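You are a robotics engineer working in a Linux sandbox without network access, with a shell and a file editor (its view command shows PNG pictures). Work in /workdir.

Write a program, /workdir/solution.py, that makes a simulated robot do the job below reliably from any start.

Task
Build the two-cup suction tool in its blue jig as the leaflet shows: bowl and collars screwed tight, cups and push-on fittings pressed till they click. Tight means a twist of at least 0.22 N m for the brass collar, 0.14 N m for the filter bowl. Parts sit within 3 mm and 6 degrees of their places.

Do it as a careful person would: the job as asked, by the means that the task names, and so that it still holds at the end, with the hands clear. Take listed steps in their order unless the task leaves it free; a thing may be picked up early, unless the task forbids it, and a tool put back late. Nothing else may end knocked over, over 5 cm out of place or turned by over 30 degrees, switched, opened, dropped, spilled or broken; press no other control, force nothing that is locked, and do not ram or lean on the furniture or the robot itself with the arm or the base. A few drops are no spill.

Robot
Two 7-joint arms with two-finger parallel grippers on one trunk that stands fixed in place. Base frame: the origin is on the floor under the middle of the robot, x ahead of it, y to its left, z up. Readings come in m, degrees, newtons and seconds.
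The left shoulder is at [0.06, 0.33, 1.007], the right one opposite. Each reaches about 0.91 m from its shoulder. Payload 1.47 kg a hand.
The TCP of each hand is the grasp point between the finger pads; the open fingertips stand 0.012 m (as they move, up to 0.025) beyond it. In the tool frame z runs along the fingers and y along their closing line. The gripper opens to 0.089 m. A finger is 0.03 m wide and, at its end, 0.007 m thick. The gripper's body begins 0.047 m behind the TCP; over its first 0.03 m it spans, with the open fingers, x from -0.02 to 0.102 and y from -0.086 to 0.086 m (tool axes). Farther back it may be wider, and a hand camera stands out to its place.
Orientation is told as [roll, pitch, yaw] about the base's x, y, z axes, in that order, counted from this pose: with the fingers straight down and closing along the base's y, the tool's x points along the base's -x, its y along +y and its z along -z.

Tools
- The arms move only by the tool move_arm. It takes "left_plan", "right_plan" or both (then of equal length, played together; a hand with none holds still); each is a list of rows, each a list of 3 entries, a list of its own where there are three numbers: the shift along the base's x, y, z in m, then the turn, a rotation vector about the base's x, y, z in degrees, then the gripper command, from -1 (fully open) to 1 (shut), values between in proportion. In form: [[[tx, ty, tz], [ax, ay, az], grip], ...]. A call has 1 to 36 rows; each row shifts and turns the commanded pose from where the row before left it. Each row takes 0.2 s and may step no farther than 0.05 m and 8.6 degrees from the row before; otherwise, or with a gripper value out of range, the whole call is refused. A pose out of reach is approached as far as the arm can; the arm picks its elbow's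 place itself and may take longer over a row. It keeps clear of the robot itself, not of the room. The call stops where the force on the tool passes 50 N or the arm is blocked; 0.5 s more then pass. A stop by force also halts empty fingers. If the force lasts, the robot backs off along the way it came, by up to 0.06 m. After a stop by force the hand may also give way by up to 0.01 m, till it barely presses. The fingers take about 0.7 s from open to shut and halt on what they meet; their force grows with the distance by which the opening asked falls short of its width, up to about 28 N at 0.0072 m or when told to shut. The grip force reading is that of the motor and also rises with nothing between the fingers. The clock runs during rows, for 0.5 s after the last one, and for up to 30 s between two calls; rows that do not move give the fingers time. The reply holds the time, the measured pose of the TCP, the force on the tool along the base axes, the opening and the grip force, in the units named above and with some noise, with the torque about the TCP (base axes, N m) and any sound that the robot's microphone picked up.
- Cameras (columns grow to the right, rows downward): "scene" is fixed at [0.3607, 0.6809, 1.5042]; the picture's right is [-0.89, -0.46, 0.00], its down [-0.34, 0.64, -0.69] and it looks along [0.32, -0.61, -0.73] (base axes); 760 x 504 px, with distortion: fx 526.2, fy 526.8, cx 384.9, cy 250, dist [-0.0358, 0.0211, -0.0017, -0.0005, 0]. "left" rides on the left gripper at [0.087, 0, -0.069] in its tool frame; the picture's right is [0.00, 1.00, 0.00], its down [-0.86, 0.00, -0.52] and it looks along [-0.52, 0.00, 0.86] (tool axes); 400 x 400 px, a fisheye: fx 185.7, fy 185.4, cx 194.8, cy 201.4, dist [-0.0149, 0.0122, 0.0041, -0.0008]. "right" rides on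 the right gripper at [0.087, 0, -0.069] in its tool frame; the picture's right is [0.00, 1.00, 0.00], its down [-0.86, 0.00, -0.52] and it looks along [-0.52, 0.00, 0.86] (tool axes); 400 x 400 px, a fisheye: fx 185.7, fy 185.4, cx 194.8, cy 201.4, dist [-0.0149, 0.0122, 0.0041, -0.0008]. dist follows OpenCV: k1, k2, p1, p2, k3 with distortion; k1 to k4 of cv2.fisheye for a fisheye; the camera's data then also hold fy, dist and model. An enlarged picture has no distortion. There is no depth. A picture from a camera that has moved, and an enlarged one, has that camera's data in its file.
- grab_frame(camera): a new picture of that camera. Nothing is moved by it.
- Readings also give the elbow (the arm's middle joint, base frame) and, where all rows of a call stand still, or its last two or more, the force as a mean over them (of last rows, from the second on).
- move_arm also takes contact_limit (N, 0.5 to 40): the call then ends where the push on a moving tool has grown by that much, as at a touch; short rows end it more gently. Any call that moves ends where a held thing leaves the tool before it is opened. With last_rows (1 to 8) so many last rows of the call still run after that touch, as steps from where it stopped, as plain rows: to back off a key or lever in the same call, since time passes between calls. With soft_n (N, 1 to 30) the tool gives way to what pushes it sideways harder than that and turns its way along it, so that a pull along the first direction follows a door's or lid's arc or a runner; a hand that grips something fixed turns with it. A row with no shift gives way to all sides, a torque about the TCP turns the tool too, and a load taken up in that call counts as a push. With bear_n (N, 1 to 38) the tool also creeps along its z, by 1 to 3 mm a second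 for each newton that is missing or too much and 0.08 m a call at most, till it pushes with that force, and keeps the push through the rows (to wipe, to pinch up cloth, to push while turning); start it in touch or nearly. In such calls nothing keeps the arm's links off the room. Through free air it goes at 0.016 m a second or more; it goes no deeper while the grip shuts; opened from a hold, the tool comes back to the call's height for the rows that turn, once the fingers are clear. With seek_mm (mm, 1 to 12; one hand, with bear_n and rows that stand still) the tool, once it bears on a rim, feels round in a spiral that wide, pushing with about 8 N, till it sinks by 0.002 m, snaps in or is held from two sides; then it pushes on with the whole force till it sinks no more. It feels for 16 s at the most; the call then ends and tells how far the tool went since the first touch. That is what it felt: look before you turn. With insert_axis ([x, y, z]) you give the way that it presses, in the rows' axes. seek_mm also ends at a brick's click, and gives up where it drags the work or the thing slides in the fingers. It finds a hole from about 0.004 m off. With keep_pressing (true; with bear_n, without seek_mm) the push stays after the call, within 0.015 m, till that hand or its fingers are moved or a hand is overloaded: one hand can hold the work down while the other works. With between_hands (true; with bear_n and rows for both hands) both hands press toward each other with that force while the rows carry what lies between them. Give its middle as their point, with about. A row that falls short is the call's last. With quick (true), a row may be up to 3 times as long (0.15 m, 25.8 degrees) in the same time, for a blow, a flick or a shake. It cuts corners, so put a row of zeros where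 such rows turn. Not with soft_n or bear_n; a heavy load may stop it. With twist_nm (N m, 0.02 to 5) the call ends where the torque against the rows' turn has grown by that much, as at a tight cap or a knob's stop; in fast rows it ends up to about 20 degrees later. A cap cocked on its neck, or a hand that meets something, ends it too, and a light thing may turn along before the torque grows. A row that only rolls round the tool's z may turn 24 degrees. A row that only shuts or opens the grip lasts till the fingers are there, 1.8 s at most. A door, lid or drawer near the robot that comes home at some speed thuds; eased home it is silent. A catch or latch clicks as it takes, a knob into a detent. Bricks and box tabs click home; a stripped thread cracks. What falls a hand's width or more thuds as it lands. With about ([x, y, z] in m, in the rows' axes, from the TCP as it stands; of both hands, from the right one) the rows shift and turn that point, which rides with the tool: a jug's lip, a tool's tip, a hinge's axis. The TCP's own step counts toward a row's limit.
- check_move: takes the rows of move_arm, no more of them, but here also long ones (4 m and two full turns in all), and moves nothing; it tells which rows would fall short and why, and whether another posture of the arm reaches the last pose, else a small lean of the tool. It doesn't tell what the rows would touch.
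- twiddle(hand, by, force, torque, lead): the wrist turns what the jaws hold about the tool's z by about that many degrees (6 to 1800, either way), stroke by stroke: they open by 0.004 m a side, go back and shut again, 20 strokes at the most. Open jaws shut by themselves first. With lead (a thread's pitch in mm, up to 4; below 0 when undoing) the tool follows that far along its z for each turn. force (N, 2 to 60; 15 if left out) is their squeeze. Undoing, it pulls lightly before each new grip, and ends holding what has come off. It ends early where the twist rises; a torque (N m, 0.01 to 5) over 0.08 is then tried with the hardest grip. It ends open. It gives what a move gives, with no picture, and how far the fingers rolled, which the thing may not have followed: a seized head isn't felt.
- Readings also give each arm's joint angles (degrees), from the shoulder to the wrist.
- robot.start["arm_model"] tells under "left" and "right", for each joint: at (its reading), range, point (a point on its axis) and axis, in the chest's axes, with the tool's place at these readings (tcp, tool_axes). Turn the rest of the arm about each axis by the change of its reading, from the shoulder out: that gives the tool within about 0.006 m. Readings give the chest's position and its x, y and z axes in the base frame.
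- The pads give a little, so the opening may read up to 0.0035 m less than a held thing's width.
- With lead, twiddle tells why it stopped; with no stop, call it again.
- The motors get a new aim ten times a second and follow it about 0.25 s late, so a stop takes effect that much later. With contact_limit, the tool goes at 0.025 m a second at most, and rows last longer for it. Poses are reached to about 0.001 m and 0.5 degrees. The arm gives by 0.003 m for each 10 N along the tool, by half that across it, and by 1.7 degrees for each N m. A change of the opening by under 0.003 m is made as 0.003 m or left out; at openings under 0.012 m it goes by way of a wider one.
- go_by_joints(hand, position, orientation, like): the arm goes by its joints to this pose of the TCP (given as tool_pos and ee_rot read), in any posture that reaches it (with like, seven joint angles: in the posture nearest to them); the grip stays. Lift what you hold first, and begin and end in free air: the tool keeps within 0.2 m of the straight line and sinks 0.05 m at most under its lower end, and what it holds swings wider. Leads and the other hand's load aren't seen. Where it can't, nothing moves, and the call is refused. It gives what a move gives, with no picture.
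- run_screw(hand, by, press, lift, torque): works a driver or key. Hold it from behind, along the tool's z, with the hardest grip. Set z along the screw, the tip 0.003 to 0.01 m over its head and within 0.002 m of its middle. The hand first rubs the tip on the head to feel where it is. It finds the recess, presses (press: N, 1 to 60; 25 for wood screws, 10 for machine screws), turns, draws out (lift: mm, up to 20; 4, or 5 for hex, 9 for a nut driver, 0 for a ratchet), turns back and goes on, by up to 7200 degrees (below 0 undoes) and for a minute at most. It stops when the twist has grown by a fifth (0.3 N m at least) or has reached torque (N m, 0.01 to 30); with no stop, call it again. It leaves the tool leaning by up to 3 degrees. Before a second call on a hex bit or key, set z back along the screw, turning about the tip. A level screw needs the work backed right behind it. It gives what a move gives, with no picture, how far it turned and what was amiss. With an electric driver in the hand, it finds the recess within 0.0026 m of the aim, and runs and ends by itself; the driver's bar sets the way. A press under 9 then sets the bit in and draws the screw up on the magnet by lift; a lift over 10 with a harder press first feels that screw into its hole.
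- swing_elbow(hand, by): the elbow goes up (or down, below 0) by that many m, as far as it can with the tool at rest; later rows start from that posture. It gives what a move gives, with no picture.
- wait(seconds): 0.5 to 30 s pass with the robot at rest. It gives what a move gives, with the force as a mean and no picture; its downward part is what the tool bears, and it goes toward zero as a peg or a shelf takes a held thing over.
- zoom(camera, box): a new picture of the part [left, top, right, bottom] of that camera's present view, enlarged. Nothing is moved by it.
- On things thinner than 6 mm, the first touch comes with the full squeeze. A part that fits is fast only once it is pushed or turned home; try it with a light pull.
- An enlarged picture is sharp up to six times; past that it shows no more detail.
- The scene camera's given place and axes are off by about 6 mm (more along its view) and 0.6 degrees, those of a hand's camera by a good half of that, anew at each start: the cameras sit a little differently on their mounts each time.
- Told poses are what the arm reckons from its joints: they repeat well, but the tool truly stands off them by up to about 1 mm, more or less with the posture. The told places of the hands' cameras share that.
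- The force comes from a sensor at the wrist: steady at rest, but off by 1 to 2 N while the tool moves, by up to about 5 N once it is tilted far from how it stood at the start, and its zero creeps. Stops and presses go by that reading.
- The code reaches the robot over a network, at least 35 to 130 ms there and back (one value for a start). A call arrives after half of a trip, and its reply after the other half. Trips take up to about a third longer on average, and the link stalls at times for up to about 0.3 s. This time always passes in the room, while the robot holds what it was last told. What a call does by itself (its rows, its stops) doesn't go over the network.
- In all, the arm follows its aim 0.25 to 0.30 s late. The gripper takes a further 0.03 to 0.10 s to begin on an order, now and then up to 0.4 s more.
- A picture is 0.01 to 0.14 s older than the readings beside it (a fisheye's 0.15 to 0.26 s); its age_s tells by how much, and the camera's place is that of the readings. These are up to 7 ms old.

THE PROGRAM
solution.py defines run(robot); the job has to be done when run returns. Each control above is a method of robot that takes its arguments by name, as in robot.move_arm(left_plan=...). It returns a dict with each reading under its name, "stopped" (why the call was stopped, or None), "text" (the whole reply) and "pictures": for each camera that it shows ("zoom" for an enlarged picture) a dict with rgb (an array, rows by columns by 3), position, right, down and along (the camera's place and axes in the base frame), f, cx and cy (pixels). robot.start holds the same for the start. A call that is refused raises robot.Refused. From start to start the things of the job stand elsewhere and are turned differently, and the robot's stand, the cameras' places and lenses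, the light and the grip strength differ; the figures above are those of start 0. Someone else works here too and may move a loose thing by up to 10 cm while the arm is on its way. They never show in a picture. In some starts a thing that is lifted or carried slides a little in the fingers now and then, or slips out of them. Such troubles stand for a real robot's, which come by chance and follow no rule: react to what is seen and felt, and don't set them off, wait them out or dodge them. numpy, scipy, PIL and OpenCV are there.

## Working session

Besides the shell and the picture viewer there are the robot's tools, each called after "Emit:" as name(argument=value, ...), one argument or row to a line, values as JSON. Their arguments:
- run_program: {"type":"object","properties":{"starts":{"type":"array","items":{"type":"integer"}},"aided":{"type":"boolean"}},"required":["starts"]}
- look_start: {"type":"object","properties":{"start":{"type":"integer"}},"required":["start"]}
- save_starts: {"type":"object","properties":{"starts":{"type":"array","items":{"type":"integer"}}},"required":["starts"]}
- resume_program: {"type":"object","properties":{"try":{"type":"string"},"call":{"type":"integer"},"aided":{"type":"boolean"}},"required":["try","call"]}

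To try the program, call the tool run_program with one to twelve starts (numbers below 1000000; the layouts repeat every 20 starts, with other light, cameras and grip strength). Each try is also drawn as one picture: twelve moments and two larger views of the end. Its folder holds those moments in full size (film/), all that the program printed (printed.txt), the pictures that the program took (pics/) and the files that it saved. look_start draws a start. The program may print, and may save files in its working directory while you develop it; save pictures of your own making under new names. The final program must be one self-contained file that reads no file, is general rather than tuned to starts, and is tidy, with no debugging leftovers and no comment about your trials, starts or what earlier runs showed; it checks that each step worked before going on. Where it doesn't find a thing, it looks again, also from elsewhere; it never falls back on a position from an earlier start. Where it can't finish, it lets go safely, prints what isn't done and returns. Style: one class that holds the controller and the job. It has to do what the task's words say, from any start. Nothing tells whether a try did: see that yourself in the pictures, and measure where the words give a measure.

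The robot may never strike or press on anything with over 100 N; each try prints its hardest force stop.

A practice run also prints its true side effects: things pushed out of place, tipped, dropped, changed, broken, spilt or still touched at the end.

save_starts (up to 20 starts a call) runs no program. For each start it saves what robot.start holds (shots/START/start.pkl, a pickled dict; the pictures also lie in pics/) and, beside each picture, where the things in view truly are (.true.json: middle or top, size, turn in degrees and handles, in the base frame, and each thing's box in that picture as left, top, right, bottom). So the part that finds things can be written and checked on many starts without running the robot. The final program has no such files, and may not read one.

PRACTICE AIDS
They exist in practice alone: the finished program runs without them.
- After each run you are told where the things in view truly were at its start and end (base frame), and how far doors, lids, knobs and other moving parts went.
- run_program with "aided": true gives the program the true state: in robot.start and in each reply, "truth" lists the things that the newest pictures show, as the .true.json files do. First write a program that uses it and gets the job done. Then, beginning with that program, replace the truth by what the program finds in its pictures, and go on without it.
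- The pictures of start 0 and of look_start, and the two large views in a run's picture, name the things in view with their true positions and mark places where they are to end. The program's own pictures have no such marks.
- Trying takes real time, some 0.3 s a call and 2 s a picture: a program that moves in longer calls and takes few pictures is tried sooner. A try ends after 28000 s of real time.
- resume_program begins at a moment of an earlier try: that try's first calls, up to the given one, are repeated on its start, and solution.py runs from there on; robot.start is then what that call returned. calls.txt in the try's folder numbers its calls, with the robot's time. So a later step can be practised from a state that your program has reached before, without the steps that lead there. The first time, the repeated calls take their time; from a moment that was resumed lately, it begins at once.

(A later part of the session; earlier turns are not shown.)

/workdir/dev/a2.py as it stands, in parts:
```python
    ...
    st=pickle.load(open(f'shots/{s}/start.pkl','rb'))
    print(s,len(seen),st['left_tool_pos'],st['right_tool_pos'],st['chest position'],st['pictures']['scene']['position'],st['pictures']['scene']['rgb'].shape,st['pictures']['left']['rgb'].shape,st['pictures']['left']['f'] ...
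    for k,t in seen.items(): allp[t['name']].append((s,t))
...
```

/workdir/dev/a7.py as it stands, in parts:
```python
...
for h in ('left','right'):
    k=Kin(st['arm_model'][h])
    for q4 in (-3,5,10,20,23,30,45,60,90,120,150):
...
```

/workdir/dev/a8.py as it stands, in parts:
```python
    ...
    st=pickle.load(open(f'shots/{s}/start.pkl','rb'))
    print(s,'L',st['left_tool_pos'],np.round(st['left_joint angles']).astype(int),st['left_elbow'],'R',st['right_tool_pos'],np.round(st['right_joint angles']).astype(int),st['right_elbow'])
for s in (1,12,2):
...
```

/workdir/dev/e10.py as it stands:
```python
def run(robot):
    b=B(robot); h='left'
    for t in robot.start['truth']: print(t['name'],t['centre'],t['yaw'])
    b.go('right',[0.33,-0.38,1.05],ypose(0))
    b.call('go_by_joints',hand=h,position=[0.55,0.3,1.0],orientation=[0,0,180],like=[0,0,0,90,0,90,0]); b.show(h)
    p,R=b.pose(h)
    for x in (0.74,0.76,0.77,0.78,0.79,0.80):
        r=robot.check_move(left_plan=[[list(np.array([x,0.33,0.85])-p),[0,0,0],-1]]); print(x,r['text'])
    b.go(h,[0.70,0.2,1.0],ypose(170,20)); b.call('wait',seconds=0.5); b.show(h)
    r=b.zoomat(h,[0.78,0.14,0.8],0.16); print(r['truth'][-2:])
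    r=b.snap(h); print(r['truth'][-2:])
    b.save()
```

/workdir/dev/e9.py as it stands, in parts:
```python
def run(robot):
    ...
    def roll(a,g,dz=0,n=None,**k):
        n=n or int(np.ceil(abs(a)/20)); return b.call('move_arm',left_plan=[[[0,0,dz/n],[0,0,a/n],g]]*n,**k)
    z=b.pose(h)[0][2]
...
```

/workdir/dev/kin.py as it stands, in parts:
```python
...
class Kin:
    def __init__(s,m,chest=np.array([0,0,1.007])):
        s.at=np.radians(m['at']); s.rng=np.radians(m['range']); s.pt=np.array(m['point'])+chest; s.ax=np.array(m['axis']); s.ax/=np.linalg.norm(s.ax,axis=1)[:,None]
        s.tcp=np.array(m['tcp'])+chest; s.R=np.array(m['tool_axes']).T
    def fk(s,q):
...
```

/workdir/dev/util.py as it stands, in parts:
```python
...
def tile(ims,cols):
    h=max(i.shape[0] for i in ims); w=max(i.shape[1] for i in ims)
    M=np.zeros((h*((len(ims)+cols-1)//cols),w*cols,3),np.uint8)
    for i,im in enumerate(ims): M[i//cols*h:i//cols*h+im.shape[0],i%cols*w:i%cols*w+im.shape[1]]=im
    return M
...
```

```bash
mkdir -p /workdir/dev/src && cd /workdir/dev/src && cat > p0_head.py <<'E'
"""Builds the two-cup suction tool in its jig, step by step as the leaflet shows.

A pose is (x, y, z, yaw, tilt): the TCP, the heading of the hand and its lean about the closing
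line, in m and degrees. A body is a part, the jig or the leaflet: a kind, a position and axes.
"""
from functools import lru_cache
from types import SimpleNamespace as Record

import cv2
import numpy as np
from scipy.spatial.transform import Rotation

MM = 0.001
UP = np.array([0.0, 0.0, 1.0])
HANDS = ("left", "right")
OPEN = 0.089
CAMERA_AT = np.array([0.087, 0.0, -0.069])
CAMERA_AXES = np.array([[0, 1, 0], [-0.8555, 0, -0.5178], [-0.5178, 0, 0.8555]]).T
UPRIGHT_ARM = [0, 0, 0, 90, 0, 70, 0]


def turn(vector):
    """The matrix of a rotation vector in degrees."""
    return Rotation.from_rotvec(vector, degrees=True).as_matrix()


def attitude(poses):
    """The tool's axes at one pose or many."""
    yaw, tilt = np.radians(poses[..., 3]), np.radians(poses[..., 4])
    cy, sy, ct, st = np.cos(yaw), np.sin(yaw), np.cos(tilt), np.sin(tilt)
    rows = [[-cy * ct, -sy, -cy * st], [-sy * ct, cy, -sy * st], [st, 0 * st, -ct]]
    return np.moveaxis(np.array(rows), (0, 1), (-2, -1))


def heading(vector):
    return np.degrees(np.arctan2(vector[..., 1], vector[..., 0]))


def wrap(angle):
    return (angle + 180) % 360 - 180


def raised(pose, height):
    return pose + np.array([0, 0, height, 0, 0])


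def between(start, goal, pace=0.04, swing=7.5):
    """Evenly spaced poses after start, up to goal."""
    step = goal - start
    count = int(np.ceil(max(np.linalg.norm(step[:3]) / pace, np.hypot(*step[3:]) / swing, 1)))
    return start + np.arange(1, count + 1)[:, None] / count * step


def box(xs, ys, zs, paint=None, axes=np.eye(3), origin=(0, 0, 0)):
    """A solid from its extents in mm."""
    low, high = np.sort(np.array([xs, ys, zs], float)).T * MM
    return Record(centre=np.array(origin) * MM + axes @ (low + high) / 2, axes=axes,
                  half=(high - low) / 2, round=False, paint=paint)


def drum(radius, zs, paint=None, x=0, y=0):
    """An upright cylinder, in mm."""
    solid = box((x - radius, x + radius), (y - radius, y + radius), zs, paint)
    solid.round = True
    return solid


def placed(solids, position, axes, margin=0.0):
    """The solids of a body, moved to its place and grown by a margin."""
    return [Record(centre=position + axes @ s.centre, axes=axes @ s.axes, half=s.half + margin,
                   round=s.round, paint=s.paint) for s in solids]


def distance(points, solid):
    """Signed distances of points from a solid."""
    local = (points - solid.centre) @ solid.axes
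    if solid.round:
        over = np.stack([np.hypot(local[:, 0], local[:, 1]) - solid.half[0],
                         np.abs(local[:, 2]) - solid.half[2]], 1)
    else:
        over = np.abs(local) - solid.half
    return np.linalg.norm(np.maximum(over, 0), axis=1) + np.minimum(over.max(1), 0)


def skin(solid, spacing):
    """Points on the surface of a solid, its edges included."""
    counts = np.ceil(2 * solid.half / spacing).astype(int) + 1
    grid = np.stack(np.meshgrid(*(np.linspace(-1, 1, n) for n in counts)), -1).reshape(-1, 3)
    grid = grid[np.abs(grid).max(1) > 0.999]
    if solid.round:
        flat = grid[:, :2]
        flat *= (np.abs(flat).max(1) / np.maximum(np.hypot(*flat.T), 1e-9))[:, None]
    return solid.centre + (grid * solid.half) @ solid.axes.T


def fingertip(width):
    """How far the fingertips stand beyond the TCP at an opening."""
    return np.sqrt(0.055 ** 2 - (width / 2 - 0.009) ** 2) - 0.030


def hand_solids(width):
    """Fingers, links, body and camera of a hand, in the tool's axes."""
    half, tip = width / 2 / MM, fingertip(width) / MM
    knuckle = np.array([54 + 0.74 * half, np.interp(half, (0, 27, 45), (-41, -55, -72))])
    solids = [box((-27, 27), (-52, 52), (-82, -47)), box((-35, 35), (-52, 52), (-135, -82)),
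              box((-58, -33), (-15, 15), (-120, -83)),
              box((-14, 14), (-14, 14), (-27, 0), axes=turn([0, -31, 0]), origin=(84, 0, -73)),
              box((-60, 0), (-6, 6), (-6, 6), axes=turn([0, -33, 0]), origin=(82, 0, -90))]
    for side in (-1, 1):
        solids.append(box((-15.5, 15.5), side * np.array([half, half + 7]), (tip - 11, tip)))
        solids.append(box((-15.5, 15.5), side * np.array([half, half + 14]), (tip - 40, tip - 11)))
        solids.append(box((-15, 15), side * np.array([half, half + 18]), (-50, tip - 40)))
        for start in (np.array([half + 18, tip - 45]), np.array([50, knuckle[1] - 22])):
            span = (knuckle - start) * (side, 1)
            axes = turn([np.degrees(np.arctan2(span[1], span[0])), 0, 0])
            inward = side * (-10 if span[1] < 0 else 10)
            solids.append(box((-8, 8), (0, np.hypot(*span)), (0, inward), axes=axes,
                              origin=(0, side * start[0], start[1])))
    return solids


@lru_cache(maxsize=None)
def hand_points(millimetres):
    """Points on the outside of a hand at an opening."""
    return np.vstack([skin(solid, 0.007 if solid.centre[2] > -0.09 else 0.014)
                      for solid in hand_solids(millimetres * MM)])
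E
cat > p1_motion.py <<'E'


class Builder:
    """Drives both arms and their cameras through the job."""

    def __init__(self, robot):
        self.robot = robot
        self.now = robot.start
        self.heard = ""
        self.arms = {hand: self.describe_arm(hand) for hand in HANDS}
        self.table = Record(z=0.74, front=0.3, sides=(-0.54, 0.8))
        self.jig = None
        self.leaflet = None
        self.loose = []
        self.mounted = []

    # ---- arms: readings and plain moves

    def describe_arm(self, hand):
        model, chest = self.robot.start["arm_model"][hand], np.array(self.now["chest position"])
        axes = np.array(model["axis"], float)
        points = np.array(model["point"]) + chest
        side = np.sign(points[0, 1])
        return Record(zero=np.radians(model["at"]), limits=np.radians(model["range"]).T,
                      points=points, axes=axes / np.linalg.norm(axes, axis=1)[:, None],
                      tcp=np.array(model["tcp"]) + chest, tool=np.array(model["tool_axes"]).T,
                      shoulder=points[0], rest=np.array([0.36, side * 0.39, 1.08, 180, 0]),
                      parked=False, yaw=180.0, opening=OPEN, load=None, lens=None,
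                      eye=np.zeros(6))

    def call(self, control, **arguments):
        reply = getattr(self.robot, control)(**arguments)
        if "left_tool_pos" in reply:
            self.now = reply
            self.heard += " ".join(line for line in reply["text"].splitlines() if "heard" in line)
        return reply

    def tool(self, hand):
        """The measured position and axes of the tool."""
        axes = Rotation.from_euler("xyz", self.now[hand + "_ee_rot"], degrees=True).as_matrix()
        return np.array(self.now[hand + "_tool_pos"]), axes * (-1, 1, -1)

    def pose(self, hand):
        """The measured pose, its yaw counted on from the last one asked for."""
        position, axes = self.tool(hand)
        yaw = self.arms[hand].yaw + wrap(heading(axes[:, 1]) - 90 - self.arms[hand].yaw)
        return np.array([*position, yaw, np.degrees(np.arctan2(axes[2, 0], -axes[2, 2]))])

    def joints(self, hand):
        return np.radians(self.now[hand + "_joint angles"])

    def width(self, hand):
        return self.now[hand + "_width"]

    def wrench(self, hand):
        """Force and torque on the resting tool."""
        self.call("wait", seconds=0.5)
        return np.array([*self.now[hand + "_force"], *self.now[hand + "_moment"]])

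    def play(self, hand, rows, **limits):
        """Plays rows of a shift and a turn; tells whether all of them ran."""
        command = 1 - 2 * self.arms[hand].opening / OPEN
        rows = [[[float(v) for v in shift], [float(v) for v in spin], float(command)]
                for shift, spin in rows]
        self.arms[hand].parked = False
        for first in range(0, len(rows), 36):
            if self.call("move_arm", **{hand + "_plan": rows[first:first + 36]}, **limits)["stopped"]:
                return False
        return True

    def rows(self, hand, poses):
        position, axes = self.tool(hand)
        places = np.vstack([position, poses[:, :3]])
        frames = np.concatenate([axes[None], attitude(poses)])
        spins = Rotation.from_matrix(frames[1:] @ frames[:-1].transpose(0, 2, 1))
        return list(zip(np.diff(places, axis=0), spins.as_rotvec(degrees=True)))

    def move(self, hand, poses, settle=1, **limits):
        """Runs the tool through poses, one a row; tells whether it got to the last."""
        rows = self.rows(hand, poses) + [(np.zeros(3), np.zeros(3))] * settle
        done = self.play(hand, rows, **limits)
        if done:
            self.arms[hand].yaw = poses[-1, 3]
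        else:
            nearest = np.abs(wrap(poses[:, 3] - self.pose(hand)[3])).argmin()
            self.arms[hand].yaw = poses[nearest, 3]
        return done

    def line(self, hand, goal, pace=0.04, **limits):
        return self.move(hand, between(self.pose(hand), goal, pace), **limits)

    def shift(self, hand, vector, pace=0.04, **limits):
        """Shifts the commanded pose, so that a push in force stays."""
        count = int(np.ceil(max(np.linalg.norm(vector) / pace, 1)))
        return self.play(hand, [(np.array(vector) / count, np.zeros(3))] * count, **limits)

    def grip(self, hand, opening):
        self.arms[hand].opening = float(np.clip(opening, 0, OPEN))
        self.shift(hand, np.zeros(3))

    # ---- arms: kinematics, clearance and travel

    def forward(self, hand, joints):
        """Tool position, tool axes, Jacobian and joint places for rows of joint angles."""
        arm = self.arms[hand]
        frame, offset = np.tile(np.eye(3), (len(joints), 1, 1)), np.zeros((len(joints), 3))
        spins = Rotation.from_rotvec(((joints - arm.zero)[..., None] * arm.axes).reshape(-1, 3))
        spins = spins.as_matrix().reshape(-1, 7, 3, 3)
        axes, places = np.empty((2, len(joints), 7, 3))
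        for i in range(7):
            axes[:, i], places[:, i] = frame @ arm.axes[i], frame @ arm.points[i] + offset
            frame = frame @ spins[:, i]
            offset = places[:, i] - frame @ arm.points[i]
        position = frame @ arm.tcp + offset
        jacobian = np.concatenate([np.cross(axes, position[:, None] - places), 0.3 * axes], 2)
        return position, frame @ arm.tool, jacobian.transpose(0, 2, 1), places

    def nearer(self, hand, joints, poses, straighten=0.0):
        """One least-norm step of the joints toward poses, and the miss before it."""
        position, axes, jacobian, _ = self.forward(hand, joints)
        spin = Rotation.from_matrix(attitude(poses) @ axes.transpose(0, 2, 1)).as_rotvec()
        miss = np.hstack([poses[:, :3] - position, 0.3 * spin])
        bias = -straighten * joints * (0, 0, 1, 0, 0, 0, 0)
        wanted = miss[..., None] - jacobian @ bias[..., None]
        gram = jacobian @ jacobian.transpose(0, 2, 1) + 1e-4 * np.eye(6)
        step = bias + (jacobian.transpose(0, 2, 1) @ np.linalg.solve(gram, wanted))[..., 0]
        step /= np.maximum(np.abs(step).max(1, keepdims=True) / 0.6, 1)
        return joints + step, np.linalg.norm(miss, axis=1)

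    def solve(self, hand, poses):
        """Elbow-up joint angles for poses, and their strain: infinite where out of reach."""
        joints = np.tile(np.radians(UPRIGHT_ARM), (len(poses), 1))
        position = self.forward(hand, joints[:1])[0][0]
        start = np.array([*position, 180, 0])
        for share in np.minimum(np.arange(1, 13) / 8, 1):
            joints, miss = self.nearer(hand, joints, start + share * (poses - start), 0.3)
        degrees = np.degrees(joints)
        strain = (np.maximum(70 - degrees[:, 3], 0) / 25) ** 2 + (degrees[:, 2] / 50) ** 2
        strain += (degrees[:, 4] / 100) ** 2 + (np.maximum(np.abs(degrees[:, 6]) - 130, 0) / 40) ** 2
        return joints, np.where((miss < 0.002) & self.sound(hand, joints, 0.14), strain, np.inf)

    def follow(self, hand, joints, poses):
        """The joint angles that the arm takes through poses, or None if it cannot."""
        joints, path = joints[None], []
        for pose in poses:
            for _ in range(6):
                joints, miss = self.nearer(hand, joints, pose[None])
                if miss[0] < 0.003:
                    break
            if miss[0] > 0.003 or (path and np.abs(joints[0] - path[-1]).max() > 0.7):
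                return None
            path.append(joints[0])
        return np.array(path) if self.sound(hand, np.array(path), 0.04).all() else None

    def sound(self, hand, joints, spare):
        """Whether postures keep off the joints' limits and the arm's links off the room."""
        low, high = self.arms[hand].limits
        good = ((joints > low + spare) & (joints < high - spare)).all(1)
        good &= joints[:, 3] > np.radians(35) + spare
        position, axes, _, places = self.forward(hand, joints)
        elbow, wrist, along = places[:, 3], places[:, 4], axes[..., 2]
        balls = [(elbow, 0.1), ((elbow + wrist) / 2, 0.08), (wrist, 0.085),
                 (position - 0.25 * along, 0.055), (position - 0.17 * along, 0.05)]
        solids = self.obstacles()
        for centre, radius in balls:
            good &= centre[:, 2] - radius > self.table.z + 0.01
            good &= centre[:, 1] - radius > self.table.sides[0]
            good &= self.gap(centre[:, None], solids, radius + 0.01) > radius
        return good

    def obstacles(self, without=()):
        """The solids of all that is known to stand on the table, with margins."""
        if self.jig is None:
            return [box((300, 1300), (-900, 900), (700, 930)), box((820, 1300), (-900, 900), (700, 1040))]
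        bodies = [(self.jig, 0.002), (self.leaflet, 0.01)]
        bodies += [(part, 0.002) for part in self.mounted] + [(part, 0.003) for part in self.loose]
        return [solid for body, margin in bodies if body and not any(body is b for b in without)
                for solid in placed(KINDS[body.kind].hull, body.position, body.axes, margin)]

    @staticmethod
    def gap(clouds, solids, far):
        """The least distance from each cloud of points to any solid, up to far."""
        least = np.full(len(clouds), far, float)
        points = clouds.reshape(-1, 3)
        low, high = points.min(0), points.max(0)
        for solid in solids:
            reach = np.abs(solid.axes) @ solid.half + far
            if (solid.centre + reach < low).any() or (solid.centre - reach > high).any():
                continue
            near = np.flatnonzero(points[:, 2] < solid.centre[2] + reach[2])
            near = near[(np.abs(points[near, :2] - solid.centre[:2]) < reach[:2]).all(1)]
            if len(near):
                np.minimum.at(least, near // clouds.shape[1], distance(points[near], solid))
        return least

    def clearance(self, poses, points, without=(), far=0.015):
        """How far points that ride with the tool stay from the things on the table."""
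        clouds = poses[:, None, :3] + points @ attitude(poses).transpose(0, 2, 1)
        least = self.gap(clouds, self.obstacles(without), far)
        least[clouds[..., 2].min(1) < self.table.z + MM] = -1
        return least

    def outline(self, hand):
        """Points on the hand and on what it holds."""
        points, load = hand_points(round(self.width(hand) / MM)), self.arms[hand].load
        return points if load is None else np.vstack([points, self.cargo(load)])

    @staticmethod
    def cargo(body):
        return np.vstack([skin(s, 0.007) for s in placed(KINDS[body.kind].hull, body.position, body.axes)])

    def ways(self, hand, start, goal):
        """Lists of corner poses from start to goal, the plainest first."""
        shoulder = self.arms[hand].shoulder

        def drawn_in(pose, level):
            arm = pose[:2] - shoulder[:2]
            arm *= min(1, 0.55 / np.linalg.norm(arm))
            return np.array([*(shoulder[:2] + arm), level, pose[3], 0])

        lowest = max(start[2], goal[2])
        levels = [lowest] + [z for z in self.table.z + np.array([0.13, 0.23, 0.27, 0.34]) if z > lowest]
        for level in levels:
            over_start, over_goal = raised(start, level - start[2]), raised(goal, level - goal[2])
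            inner = [drawn_in(start, level), drawn_in(goal, level)]
            yield [over_start, over_goal, goal]
            yield [over_start, drawn_in((start + goal) / 2, level), over_goal, goal]
            yield [over_start, *inner, over_goal, goal]
            yield [*inner, goal]

    def routes(self, hand, joints, start, goal, points):
        """The clear ways from start to goal, as rows of poses with the joint angles at the end."""
        margin = min(0.012, self.clearance(np.array([start, goal]), points).min() - MM)
        for corners in self.ways(hand, start, goal):
            legs = [(a, b) for a, b in zip([start] + corners, corners) if np.abs(a - b).max() > 1e-4]
            legs = legs or [(start, goal)]
            if all(self.clearance(between(a, b, 0.015, 6), points).min() >= margin for a, b in legs):
                poses = np.vstack([np.vstack([between(a, b), b]) for a, b in legs])
                path = self.follow(hand, joints, poses)
                if path is not None:
                    yield poses, path[-1]

    def in_reach(self, hand, poses):
        """Asks the robot whether it would get through poses."""
        stride = -(-len(poses) // 36)
        rows = self.rows(hand, poses[::-stride][::-1])
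        plan = [[shift.tolist(), spin.tolist(), 0] for shift, spin in rows]
        return "fall short" not in self.robot.check_move(**{hand + "_plan": plan})["text"]

    def travel(self, hand, goal):
        """Takes a hand through free air to a pose, with the other hand out of its way."""
        if goal is not self.arms[hand].rest:
            self.park(HANDS[1 - HANDS.index(hand)])
        for poses, _ in self.routes(hand, self.joints(hand), self.pose(hand), goal, self.outline(hand)):
            if self.in_reach(hand, poses):
                if self.move(hand, poses, settle=2):
                    return
                raise RuntimeError(f"the {hand} arm was stopped on its way: {self.now['stopped']}")
        raise RuntimeError(f"the {hand} arm has no clear way")

    def park(self, hand):
        """Brings an arm to its rest pose, elbow up."""
        arm = self.arms[hand]
        if arm.parked:
            return
        if self.pose(hand)[2] < self.table.z + 0.29 or self.pose(hand)[0] > 0.65:
            self.travel(hand, arm.rest)
        posture = self.solve(hand, arm.rest[None])[0][0]
        if np.abs(self.joints(hand) - posture).max() > 0.2:
            self.call("go_by_joints", hand=hand, position=arm.rest[:3].tolist(),
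                      orientation=[0, 0, 180], like=np.degrees(posture).tolist())
        arm.yaw, arm.parked = 180.0, True
E
cd /workdir/dev; cat > build.py <<'E'
import sys
src=''.join(open(f'/workdir/dev/src/{n}').read() if '/' not in n else open(n).read() for n in sys.argv[2:])
open(sys.argv[1],'w').write(src)
E
cat > t1.py <<'E'
import pickle,numpy as np,time,types
exec(open('src/p0_head.py').read()+open('src/p1_motion.py').read())
np.set_printoptions(precision=3,suppress=True,linewidth=150)
print(len(hand_points(30)))
for s in range(20):
    b=Builder(types.SimpleNamespace(start=pickle.load(open(f'../shots/{s}/start.pkl','rb'))))
    out=[]
    for h in HANDS:
        q,st=b.solve(h,b.arms[h].rest[None]); q0=b.joints(h)
        Q=q0+np.linspace(0,1,20)[:,None]*(q[0]-q0); p,R,J,P=b.forward(h,Q)
        out.append((np.degrees(q[0]).round(),st,'elbow y',P[:,3,1].min().round(3),P[:,3,1].max().round(3),'tcp y',p[:,1].min().round(3),p[:,1].max().round(3),'z',p[:,2].min().round(3),'x',p[:,0].max().round(2)))
    if s in(0,1,3,10,13,19): print(s,*out[0]); print('  ',*out[1])
    if s==2:
        a=b.pose('right'); a[3]=0; g=np.array([0.33,-0.38,1.05,0,0]); b.table.sides=(-2,2); t=time.time(); print(np.degrees(b.follow('right',b.joints('right'),between(a,g))[-1]),time.time()-t)
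P=np.array([[0.7,0.1,0.85,y,t] for y in range(0,360,10) for t in range(-30,35,5)],float); t=time.time(); q,st=b.solve('left',P); print(time.time()-t,len(P))
t=time.time(); c=b.clearance(P,hand_points(30)); print(time.time()-t)
E
python3 t1.py
```

```text
1620
0 [ -7. -34.  -3. 129.  -2.  85. -10.] [0.003] elbow y 0.317 0.495 tcp y 0.231 0.39 z 1.08 x 0.4
   [ -7. -34.  -3. 129.  -2.  85. -10.] [0.003] elbow y -0.361 -0.317 tcp y -0.39 -0.086 z 1.06 x 0.41
1 [ -7. -34.  -3. 129.  -2.  85. -10.] [0.003] elbow y 0.317 0.416 tcp y 0.154 0.39 z 1.08 x 0.38
   [ -8. -34.  -3. 129.  -2.  85. -10.] [0.003] elbow y -0.431 -0.317 tcp y -0.39 -0.168 z 1.065 x 0.43
[  22.254  -45.     -22.173  137.332  -15.526   85.635 -172.612] 0.0035834312438964844
3 [ -7. -34.  -3. 129.  -2.  85. -10.] [0.003] elbow y 0.139 0.317 tcp y 0.32 0.39 z 1.08 x 0.36
   [ -7. -34.  -3. 129.  -2.  85. -10.] [0.003] elbow y -0.33 -0.281 tcp y -0.39 -0.015 z 1.08 x 0.47
10 [ -8. -34.  -3. 129.  -2.  85. -10.] [0.003] elbow y 0.317 0.426 tcp y 0.171 0.39 z 1.064 x 0.43
   [ -7. -34.  -3. 129.  -2.  85. -10.] [0.003] elbow y -0.476 -0.317 tcp y -0.39 -0.225 z 1.08 x 0.4
13 [ -7. -34.  -3. 129.  -2.  85. -10.] [0.003] elbow y 0.317 0.39 tcp y 0.135 0.39 z 1.08 x 0.39
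   [ -7. -34.  -3. 129.  -2.  85. -10.] [0.003] elbow y -0.504 -0.317 tcp y -0.39 -0.264 z 1.08 x 0.38
19 [ -7. -34.  -3. 129.  -2.  85. -10.] [0.003] elbow y 0.203 0.317 tcp y 0.389 0.404 z 1.075 x 0.44
   [ -7. -34.  -3. 129.  -2.  85. -10.] [0.003] elbow y -0.345 -0.317 tcp y -0.39 -0.064 z 1.08 x 0.41
0.029725074768066406 468
0.23586201667785645
```

```bash
cd /workdir/dev; cat > src/x_collect.py <<'E'

    def zoom(self, hand, point, radius, tag=''):
        arm = self.arms[hand]
        position, axes = self.tool(hand)
        local = (np.array(point) - position - axes @ CAMERA_AT) @ axes @ CAMERA_AXES
        lens = arm.lens
        ring = local + radius * np.array([[1, 0, 0], [-1, 0, 0], [0, 1, 0], [0, -1, 0]]) @ np.linalg.inv(CAMERA_AXES.T @ CAMERA_AXES)
        side = np.hypot(*local[:2]); th = np.arctan2(side, local[2])
        c = np.array([lens['cx'], lens['cy']]) + lens['f'] * th * local[:2] / side
        k = lens['f'] * np.arctan(radius / np.linalg.norm(local))
        c = np.clip(c, k, 400 - k)
        r = self.robot.zoom(camera=hand, box=[int(c[0] - k), int(c[1] - k), int(c[0] + k), int(c[1] + k)])
        self.keep(hand, r, tag)
    def keep(self, hand, r, tag):
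        pic = dict(list(r['pictures'].values())[0]); pic['rgb'] = cv2.imencode('.png', pic['rgb'])[1]
        self.log.append(dict(tag=tag, hand=hand, pic=pic, tool=self.tool(hand), width=self.width(hand), truth=r['truth'], q=self.now[hand+'_joint angles']))

def viewpoint(point, yaw, tilt, rng, beta):
    pose = np.array([0, 0, 0, yaw, tilt], float); R = attitude(pose)
    d = R @ np.array([-np.sin(np.radians(beta)), 0, np.cos(np.radians(beta))])
    pose[:3] = point - rng * d - R @ CAMERA_AT
    return pose

def run(robot):
    import pickle
    b = Builder(robot); b.log = []
    for h in HANDS: b.arms[h].lens = robot.start['pictures'][h]
    for h in HANDS: b.park(h)
    bar = None
    for h, ys in (('left', (0.44, 0.18)), ('right', (-0.08, -0.34))):
        for y in ys:
            pose = np.array([0.56, y, 1.07, 180, 12.0]); b.travel(h, pose)
            print(h, np.degrees(b.joints(h)).round(), np.degrees(b.solve(h, pose[None])[0][0]).round())
            b.keep(h, robot.grab_frame(camera=h), 'wide')
            for x in (0.52, 0.80): b.zoom(h, [x, y, 0.74], 0.175, 'survey')
    bar = np.array([t for l in b.log for t in l['truth'] if t['name'] == 'tool bar'][0]['centre']); bar[2] = 0.81
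    b.obstacles = lambda without=(): [box((300, 1300), (-900, 900), (700, 915)), box((bar[0] * 1000 + 190, 1300), (-900, 900), (700, 1020))]
    for h in ('right', 'left'):
        az = heading(bar - b.arms[h].shoulder)
        for psi, tilts in ((25, (-10, -15, -20, -25, -30)), (100, (0, 10, -10, 20, -20)), (180, (30, 35, 40, 45)), (260, (0, 10, -10, 20, -20)), (335, (0, -10, -20, -30))):
            c = np.array([viewpoint(bar, az + psi + d, t, r, 15) for r in (0.28, 0.32) for t in tilts for d in (0, -15, 15, -30, 30, -45, 45)])
            st = b.solve(h, c)[1] + np.arange(len(c)) * 0.03
            st[b.clearance(c, hand_points(89)) < 0.014] = np.inf
            if not np.isfinite(st.min()): print(h, psi, 'none'); continue
            pose = c[st.argmin()]
            try: b.travel(h, pose)
            except RuntimeError as e: print(e); continue
            print(h, pose.round(2), np.degrees(b.joints(h)).round(), np.degrees(b.solve(h, pose[None])[0][0]).round(), b.now[h + '_elbow'])
            b.zoom(h, bar, 0.18, 'bar')
            if psi in (100, 180):
                for s in (-1, 1): b.zoom(h, bar + [0, s * 0.085, 0], 0.1, 'half')
    for h in HANDS: b.park(h)
    pickle.dump(b.log, open('log.pkl', 'wb'))
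E
sed -i 's/^def fingertip/KINDS = {}\n\n\ndef fingertip/' src/p0_head.py; python3 build.py ../solution.py p0_head.py p1_motion.py x_collect.py
```

```text
(no output)
```

Emit:
run_program(
  starts=[0,2],
  aided=true,
)

```text
start 0: the program ran to its end; ended at 85 s after 67 calls; force stops 0; side effects: none; picture: runs/014_start0/film.png
truly, at the start (base frame, m): guide bush middle [0.741, 0.364, 0.748], turned -86.0 degrees; stem spring middle [0.615, 0.33, 0.752], turned -62.0 degrees; stem sleeve middle [0.571, 0.147, 0.753], turned 82.0 degrees; guide bush middle [0.58, -0.223, 0.748], turned 138.0 degrees; stem spring middle [0.527, 0.132, 0.752], turned -135.0 degrees; stem sleeve middle [0.79, 0.083, 0.753], turned -176.0 degrees; filter element middle [0.705, 0.412, 0.755], turned 67.0 degrees; brass collar middle [0.748, 0.302, 0.746], turned -94.0 degrees; bellows cup middle [0.577, 0.233, 0.752], turned 13.0 degrees; brass collar middle [0.777, -0.123, 0.746], turned -43.0 degrees; bellows cup middle [0.68, -0.283, 0.752], turned -157.0 degrees; filter bowl middle [0.584, -0.12, 0.757], turned -148.0 degrees; vacuum sensor middle [0.552, 0.385, 0.752], turned -148.0 degrees; vacuum ejector middle [0.521, 0.005, 0.753], turned 47.0 degrees; bronze silencer middle [0.766, -0.062, 0.749], turned -165.0 degrees; tool bar middle [0.68, 0.09, 0.825], turned -90.0 degrees
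truly, at the end (base frame, m): guide bush middle [0.741, 0.364, 0.748], turned -86.0 degrees; stem spring middle [0.615, 0.33, 0.752], turned -62.0 degrees; stem sleeve middle [0.571, 0.147, 0.753], turned 82.0 degrees; guide bush middle [0.58, -0.223, 0.748], turned 138.0 degrees; stem spring middle [0.527, 0.132, 0.752], turned -135.0 degrees; stem sleeve middle [0.79, 0.083, 0.753], turned -176.0 degrees; filter element middle [0.705, 0.412, 0.755], turned 67.0 degrees; brass collar middle [0.748, 0.302, 0.746], turned -94.0 degrees; bellows cup middle [0.577, 0.233, 0.752], turned 13.0 degrees; brass collar middle [0.777, -0.123, 0.746], turned -43.0 degrees; bellows cup middle [0.68, -0.283, 0.752], turned -157.0 degrees; filter bowl middle [0.584, -0.12, 0.757], turned -148.0 degrees; vacuum sensor middle [0.552, 0.385, 0.752], turned -148.0 degrees; vacuum ejector middle [0.521, 0.005, 0.753], turned 47.0 degrees; bronze silencer middle [0.766, -0.062, 0.749], turned -165.0 degrees
left [ -7.  -3.  -6. 107.   3.  65. -15.] [-11.  -3.  -2. 107.   3.  65. -14.]
left [  7.  -1.  11. 104.  -4.  65.  20.] [ 16.  -1.   3. 104.  -4.  65.  20.]
right [  6.   8.  24.  94. -10.  69.  34.] [26.  7.  4. 95. -7. 68. 31.]
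right [ -9.  -6.   7. 110.   1.  64.  -2.] [ -1.  -6.  -0. 110.   0.  64.  -1.]
right [ 6.500e-01  4.000e-02  1.000e+00  5.911e+01 -2.000e+01] [ 22.  33.  11.  72.   4.  58. 149.] [ 31.  33.  -3.  72.  13.  59. 145.] [0.2439, -0.2449, 1.2251]
right [6.0000e-01 9.0000e-02 9.9000e-01 1.7911e+02 2.0000e+01] [ 26.  33.  23.  75. -30.  63.  56.] [ 40.  31.   3.  75. -17.  60.  50.] [0.2297, -0.2239, 1.2269]
right [5.9000e-01 3.0000e-02 9.8000e-01 2.1411e+02 3.0000e+01] [  0.  16.  36. 110. -19.  28.  13.] [ 29.  13.   5. 111.  -2.  26.   2.] [0.184, -0.2979, 1.276]
right [6.5000e-01 1.0000e-02 9.9000e-01 2.4911e+02 2.0000e+01] [ -3.  38.  44.  76. -14.  59. -33.] [ 22.  31.   6.  76.  12.  59. -47.] [0.2711, -0.3061, 1.216]
right [ 6.3000e-01  8.0000e-02  1.0000e+00  3.6911e+02 -2.0000e+01] [   6.   44.   54.   69.  -50.   70. -130.] [  32.   33.    9.   72.  -18.   59. -143.] [0.2789, -0.2631, 1.197]
left [  0.66   0.08   1.01  18.84 -10.  ] [  15.   30.   14.   71.  -15.   72. -130.] [  20.   30.    7.   71.  -11.   72. -133.] [0.2421, 0.268, 1.234]
left [ 0.68  0.14  1.01 93.84 10.  ] [ 10.  33.   6.  66.   6.  77. -72.] [ 11.  33.   5.  66.   7.  78. -73.] [0.2601, 0.2899, 1.2242]
left [5.7000e-01 1.3000e-01 9.8000e-01 1.5884e+02 3.0000e+01] [ 15.  -2.   6. 130.   1.  22.  -1.] [ 18.  -2.   3. 129.   0.  22.  -0.] [0.1008, 0.3132, 1.3009]
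left [6.4000e-01 6.0000e-02 1.0100e+00 2.2384e+02 1.0000e+01] [ 25.  34.   6.  65. -13.  79.  76.] [ 28.  33.   0.  66. -10.  78.  74.] [0.2451, 0.238, 1.2221]
left [ 6.7000e-01  1.1000e-01  1.0100e+00  2.9884e+02 -1.0000e+01] [ 19.  30.  -3.  71.   9.  72. 134.] [ 19.  30.  -3.  71.   9.  72. 134.] [0.2419, 0.2691, 1.2351]

start 2: the program ran to its end; ended at 86 s after 60 calls; force stops 0; side effects: none; picture: runs/014_start2/film.png
truly, at the start (base frame, m): guide bush middle [0.638, 0.446, 0.748], turned -87.0 degrees; stem spring middle [0.55, 0.32, 0.752], turned 62.0 degrees; stem sleeve middle [0.723, 0.433, 0.753], turned -174.0 degrees; guide bush middle [0.57, -0.147, 0.748], turned 36.0 degrees; stem spring middle [0.571, 0.16, 0.752], turned -35.0 degrees; stem sleeve middle [0.809, -0.051, 0.753], turned -137.0 degrees; filter element middle [0.616, 0.265, 0.755], turned -177.0 degrees; brass collar middle [0.676, 0.254, 0.746], turned -146.0 degrees; bellows cup middle [0.641, 0.37, 0.752], turned -135.0 degrees; brass collar middle [0.619, 0.104, 0.746], turned -71.0 degrees; bellows cup middle [0.654, -0.094, 0.752], turned 50.0 degrees; filter bowl middle [0.859, 0.288, 0.757], turned -49.0 degrees; vacuum sensor middle [0.689, 0.15, 0.752], turned -126.0 degrees; vacuum ejector middle [0.751, -0.12, 0.753], turned -83.0 degrees; bronze silencer middle [0.677, 0.081, 0.749], turned 101.0 degrees
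truly, at the end (base frame, m): guide bush middle [0.638, 0.446, 0.748], turned -87.0 degrees; stem spring middle [0.55, 0.32, 0.752], turned 62.0 degrees; stem sleeve middle [0.723, 0.433, 0.753], turned -174.0 degrees; guide bush middle [0.57, -0.147, 0.748], turned 36.0 degrees; stem spring middle [0.571, 0.16, 0.752], turned -35.0 degrees; stem sleeve middle [0.809, -0.051, 0.753], turned -137.0 degrees; filter element middle [0.616, 0.265, 0.755], turned -177.0 degrees; brass collar middle [0.676, 0.254, 0.746], turned -146.0 degrees; bellows cup middle [0.641, 0.37, 0.752], turned -135.0 degrees; brass collar middle [0.619, 0.104, 0.746], turned -71.0 degrees; bellows cup middle [0.654, -0.094, 0.752], turned 50.0 degrees; filter bowl middle [0.859, 0.288, 0.757], turned -49.0 degrees; vacuum sensor middle [0.689, 0.15, 0.752], turned -126.0 degrees; vacuum ejector middle [0.751, -0.12, 0.753], turned -83.0 degrees; bronze silencer middle [0.677, 0.081, 0.749], turned 101.0 degrees
left [ -6.  -3.  -7. 107.   2.  65. -14.] [-11.  -3.  -2. 107.   3.  65. -15.]
left [  7.  -1.  11. 105.  -4.  65.  19.] [ 16.  -1.   3. 104.  -4.  65.  20.]
right [  5.   7.  25.  95. -10.  68.  33.] [26.  7.  4. 95. -7. 68. 31.]
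right [-10.  -6.   8. 110.   1.  64.  -2.] [ -1.  -6.  -0. 110.   0.  64.  -1.]
right [  0.72   0.08   0.99  43.14 -30.  ] [ 30.  42.   1.  64.   7.  45. 164.] [ 34.  42.  -6.  64.  14.  45. 160.] [0.2632, -0.2111, 1.189]
right 100 none
right [6.9000e-01 8.0000e-02 9.8000e-01 2.1314e+02 3.0000e+01] [ 13.  38.  29.  77. -26.  39.  15.] [30. 35.  5. 78. -4. 37.  2.] [0.2669, -0.2569, 1.2081]
right 260 none
right [ 6.9000e-01  1.3000e-01  9.9000e-01  3.6814e+02 -3.0000e+01] [  20.   56.   46.   49.  -59.   66. -129.] [  36.   49.    8.   51.  -25.   56. -139.] [0.294, -0.2041, 1.141]
left [  0.73   0.13   1.    10.22 -20.  ] [   9.   32.   15.   73.  -21.   59. -141.] [  14.   32.    7.   74.  -16.   58. -143.] [0.255, 0.2851, 1.228]
left [  0.73   0.2    0.99 130.22  20.  ] [  5.  30.   3.  76.  14.  59. -48.] [  4.  30.   4.  77.  13.  59. -48.] [0.2519, 0.311, 1.2339]
left [  0.67   0.17   0.98 165.22  30.  ] [ 20.  13.  -5. 112.   2.  26.  -1.] [ 13.  13.   2. 112.  -1.  26.   1.] [0.1701, 0.296, 1.282]
left [7.0000e-01 1.1000e-01 9.9000e-01 2.0022e+02 2.0000e+01] [ 32.  30. -12.  77.  -8.  58.  45.] [ 23.  30.  -0.  77. -16.  59.  49.] [0.2289, 0.2389, 1.2342]
left [ 7.4000e-01  1.8000e-01  1.0000e+00  3.2022e+02 -2.0000e+01] [ 28.  34. -27.  72.  29.  62. 137.] [ 13.  31.  -5.  74.  14.  58. 144.] [0.2511, 0.255, 1.2222]
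```

```bash
cd /workdir; cat > dev/logs.py <<'E'
import pickle,cv2,numpy as np,glob,sys
def load(run):
    L=pickle.load(open(f'/workdir/runs/{run}/log.pkl','rb'))
    for l in L:
        if 'pic' in l and l['pic']['rgb'].ndim<3: l['pic']['rgb']=cv2.imdecode(l['pic']['rgb'],1)
    return L
def tile(ims,cols):
    h=max(i.shape[0] for i in ims); w=max(i.shape[1] for i in ims)
    M=np.zeros((h*((len(ims)+cols-1)//cols),w*cols,3),np.uint8)
    for i,im in enumerate(ims): M[i//cols*h:i//cols*h+im.shape[0],i%cols*w:i%cols*w+im.shape[1]]=im
    return M
def show(ims,cols,out='/workdir/dev/m.png'): cv2.imwrite(out,tile(ims,cols)[...,::-1])
E
cd dev; python3 - <<'E'
from logs import *
L=load('014_start2')
S=[l for l in L if l['tag'] in('wide','survey')]
print([(l['tag'],l['pic']['rgb'].shape,round(l['pic']['f'])) for l in S])
show([S[i*3+j]['pic']['rgb'] for j in (0,2,1) for i in range(4)],4)
E
```

```text
[('wide', (400, 400, 3), 186), ('survey', (400, 400, 3), 452), ('survey', (400, 400, 3), 93), ('wide', (400, 400, 3), 186), ('survey', (400, 400, 3), 453), ('survey', (400, 400, 3), 93), ('wide', (400, 400, 3), 186), ('survey', (400, 400, 3), 450), ('survey', (400, 400, 3), 93), ('wide', (400, 400, 3), 186), ('survey', (400, 400, 3), 450), ('survey', (400, 400, 3), 93)]
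```

View /workdir/dev/m.png

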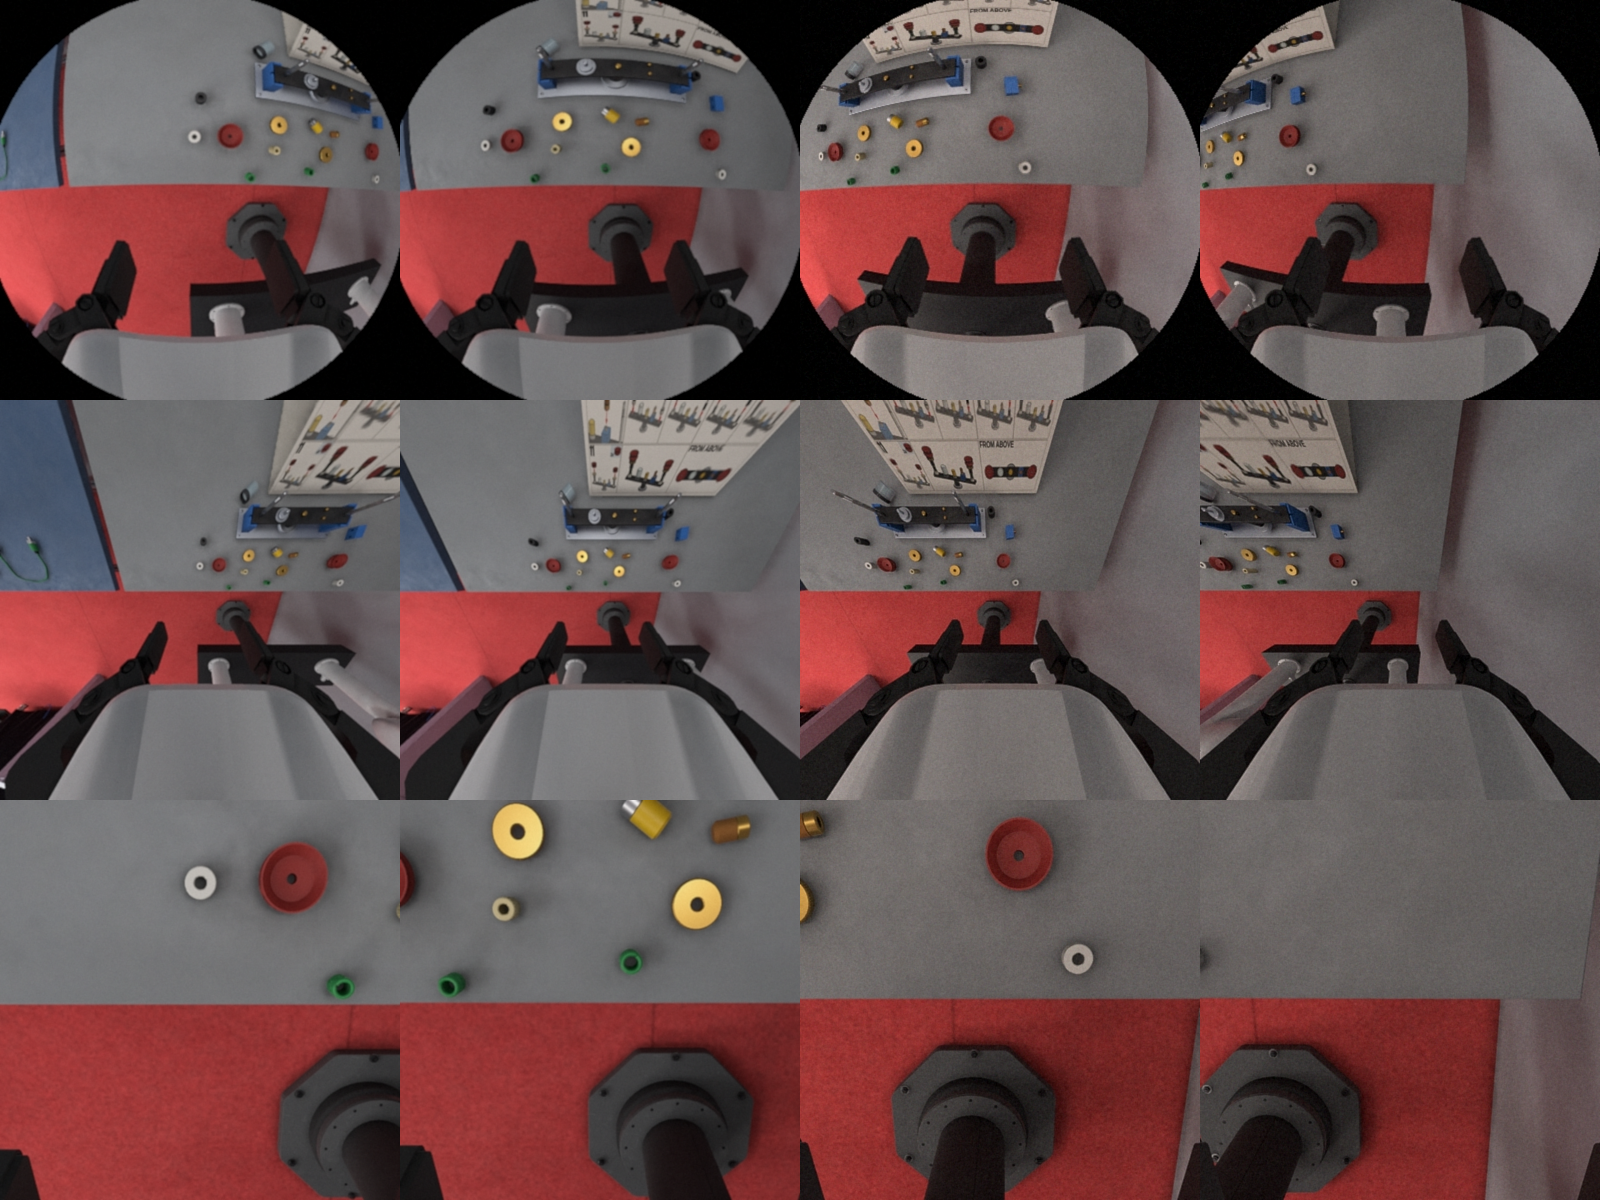

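```bash
cd /workdir/dev; python3 - <<'E'
from logs import *
L=load('014_start0')
S=[l for l in L if l['tag'] in('bar','half')]
print([(l['tag'],round(l['pic']['f'])) for l in S])
show([s['pic']['rgb'] for s in S[:12]],4)
E
```

```text
[('bar', 218), ('bar', 217), ('half', 444), ('half', 443), ('bar', 216), ('half', 476), ('half', 405), ('bar', 218), ('bar', 217), ('bar', 218), ('bar', 216), ('half', 340), ('half', 573), ('bar', 217), ('half', 426), ('half', 463), ('bar', 218), ('bar', 219)]
```

View /workdir/dev/m.png

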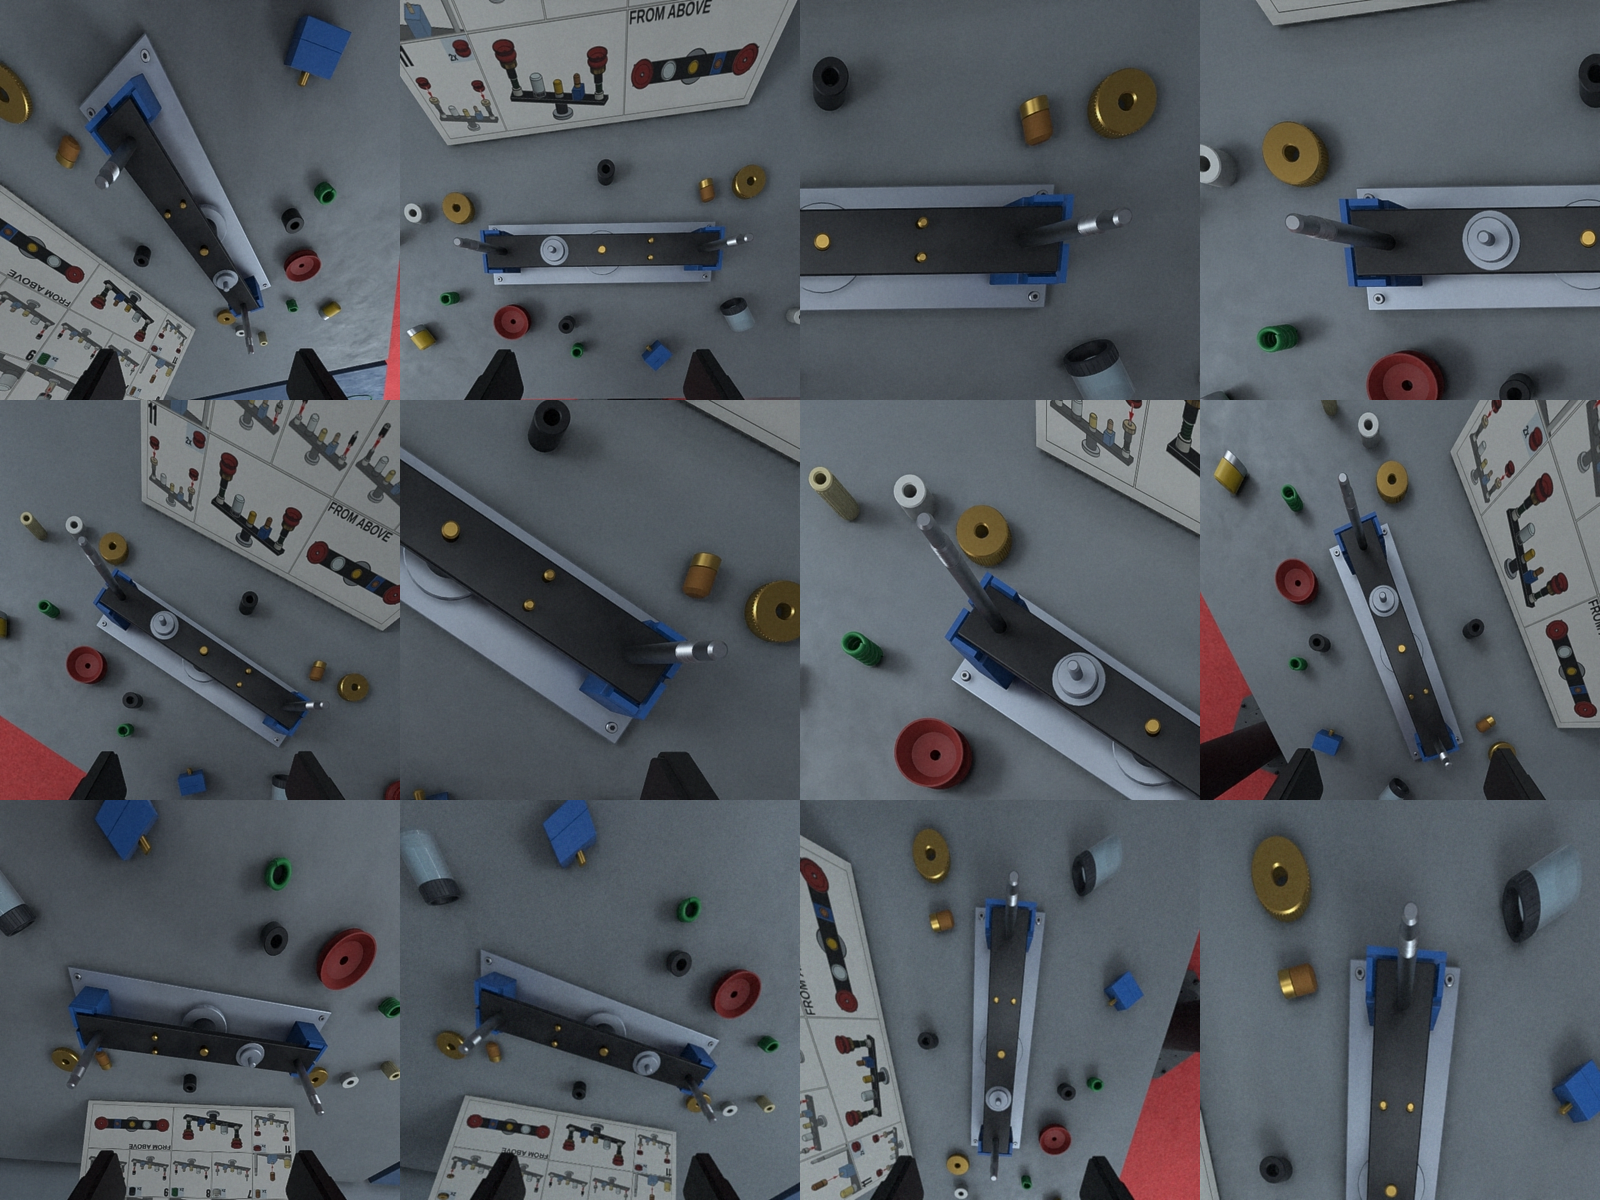

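```bash
cd /workdir/dev; python3 - <<'E'
from logs import *
L=pickle.load(open('../runs/006_start0/log.pkl','rb'))
ims=[]
for i in list(range(10,29))+[0,2,3,4,1]:
    im=L[i]['pic']['rgb']; im=np.clip((im/255.)**0.7*270,0,255).astype(np.uint8)
    if i>=10: im=im[60:340,60:340]
    ims.append(cv2.resize(im,(300,300),interpolation=cv2.INTER_CUBIC))
show(ims,6)
E
```

```text
(no output)
```

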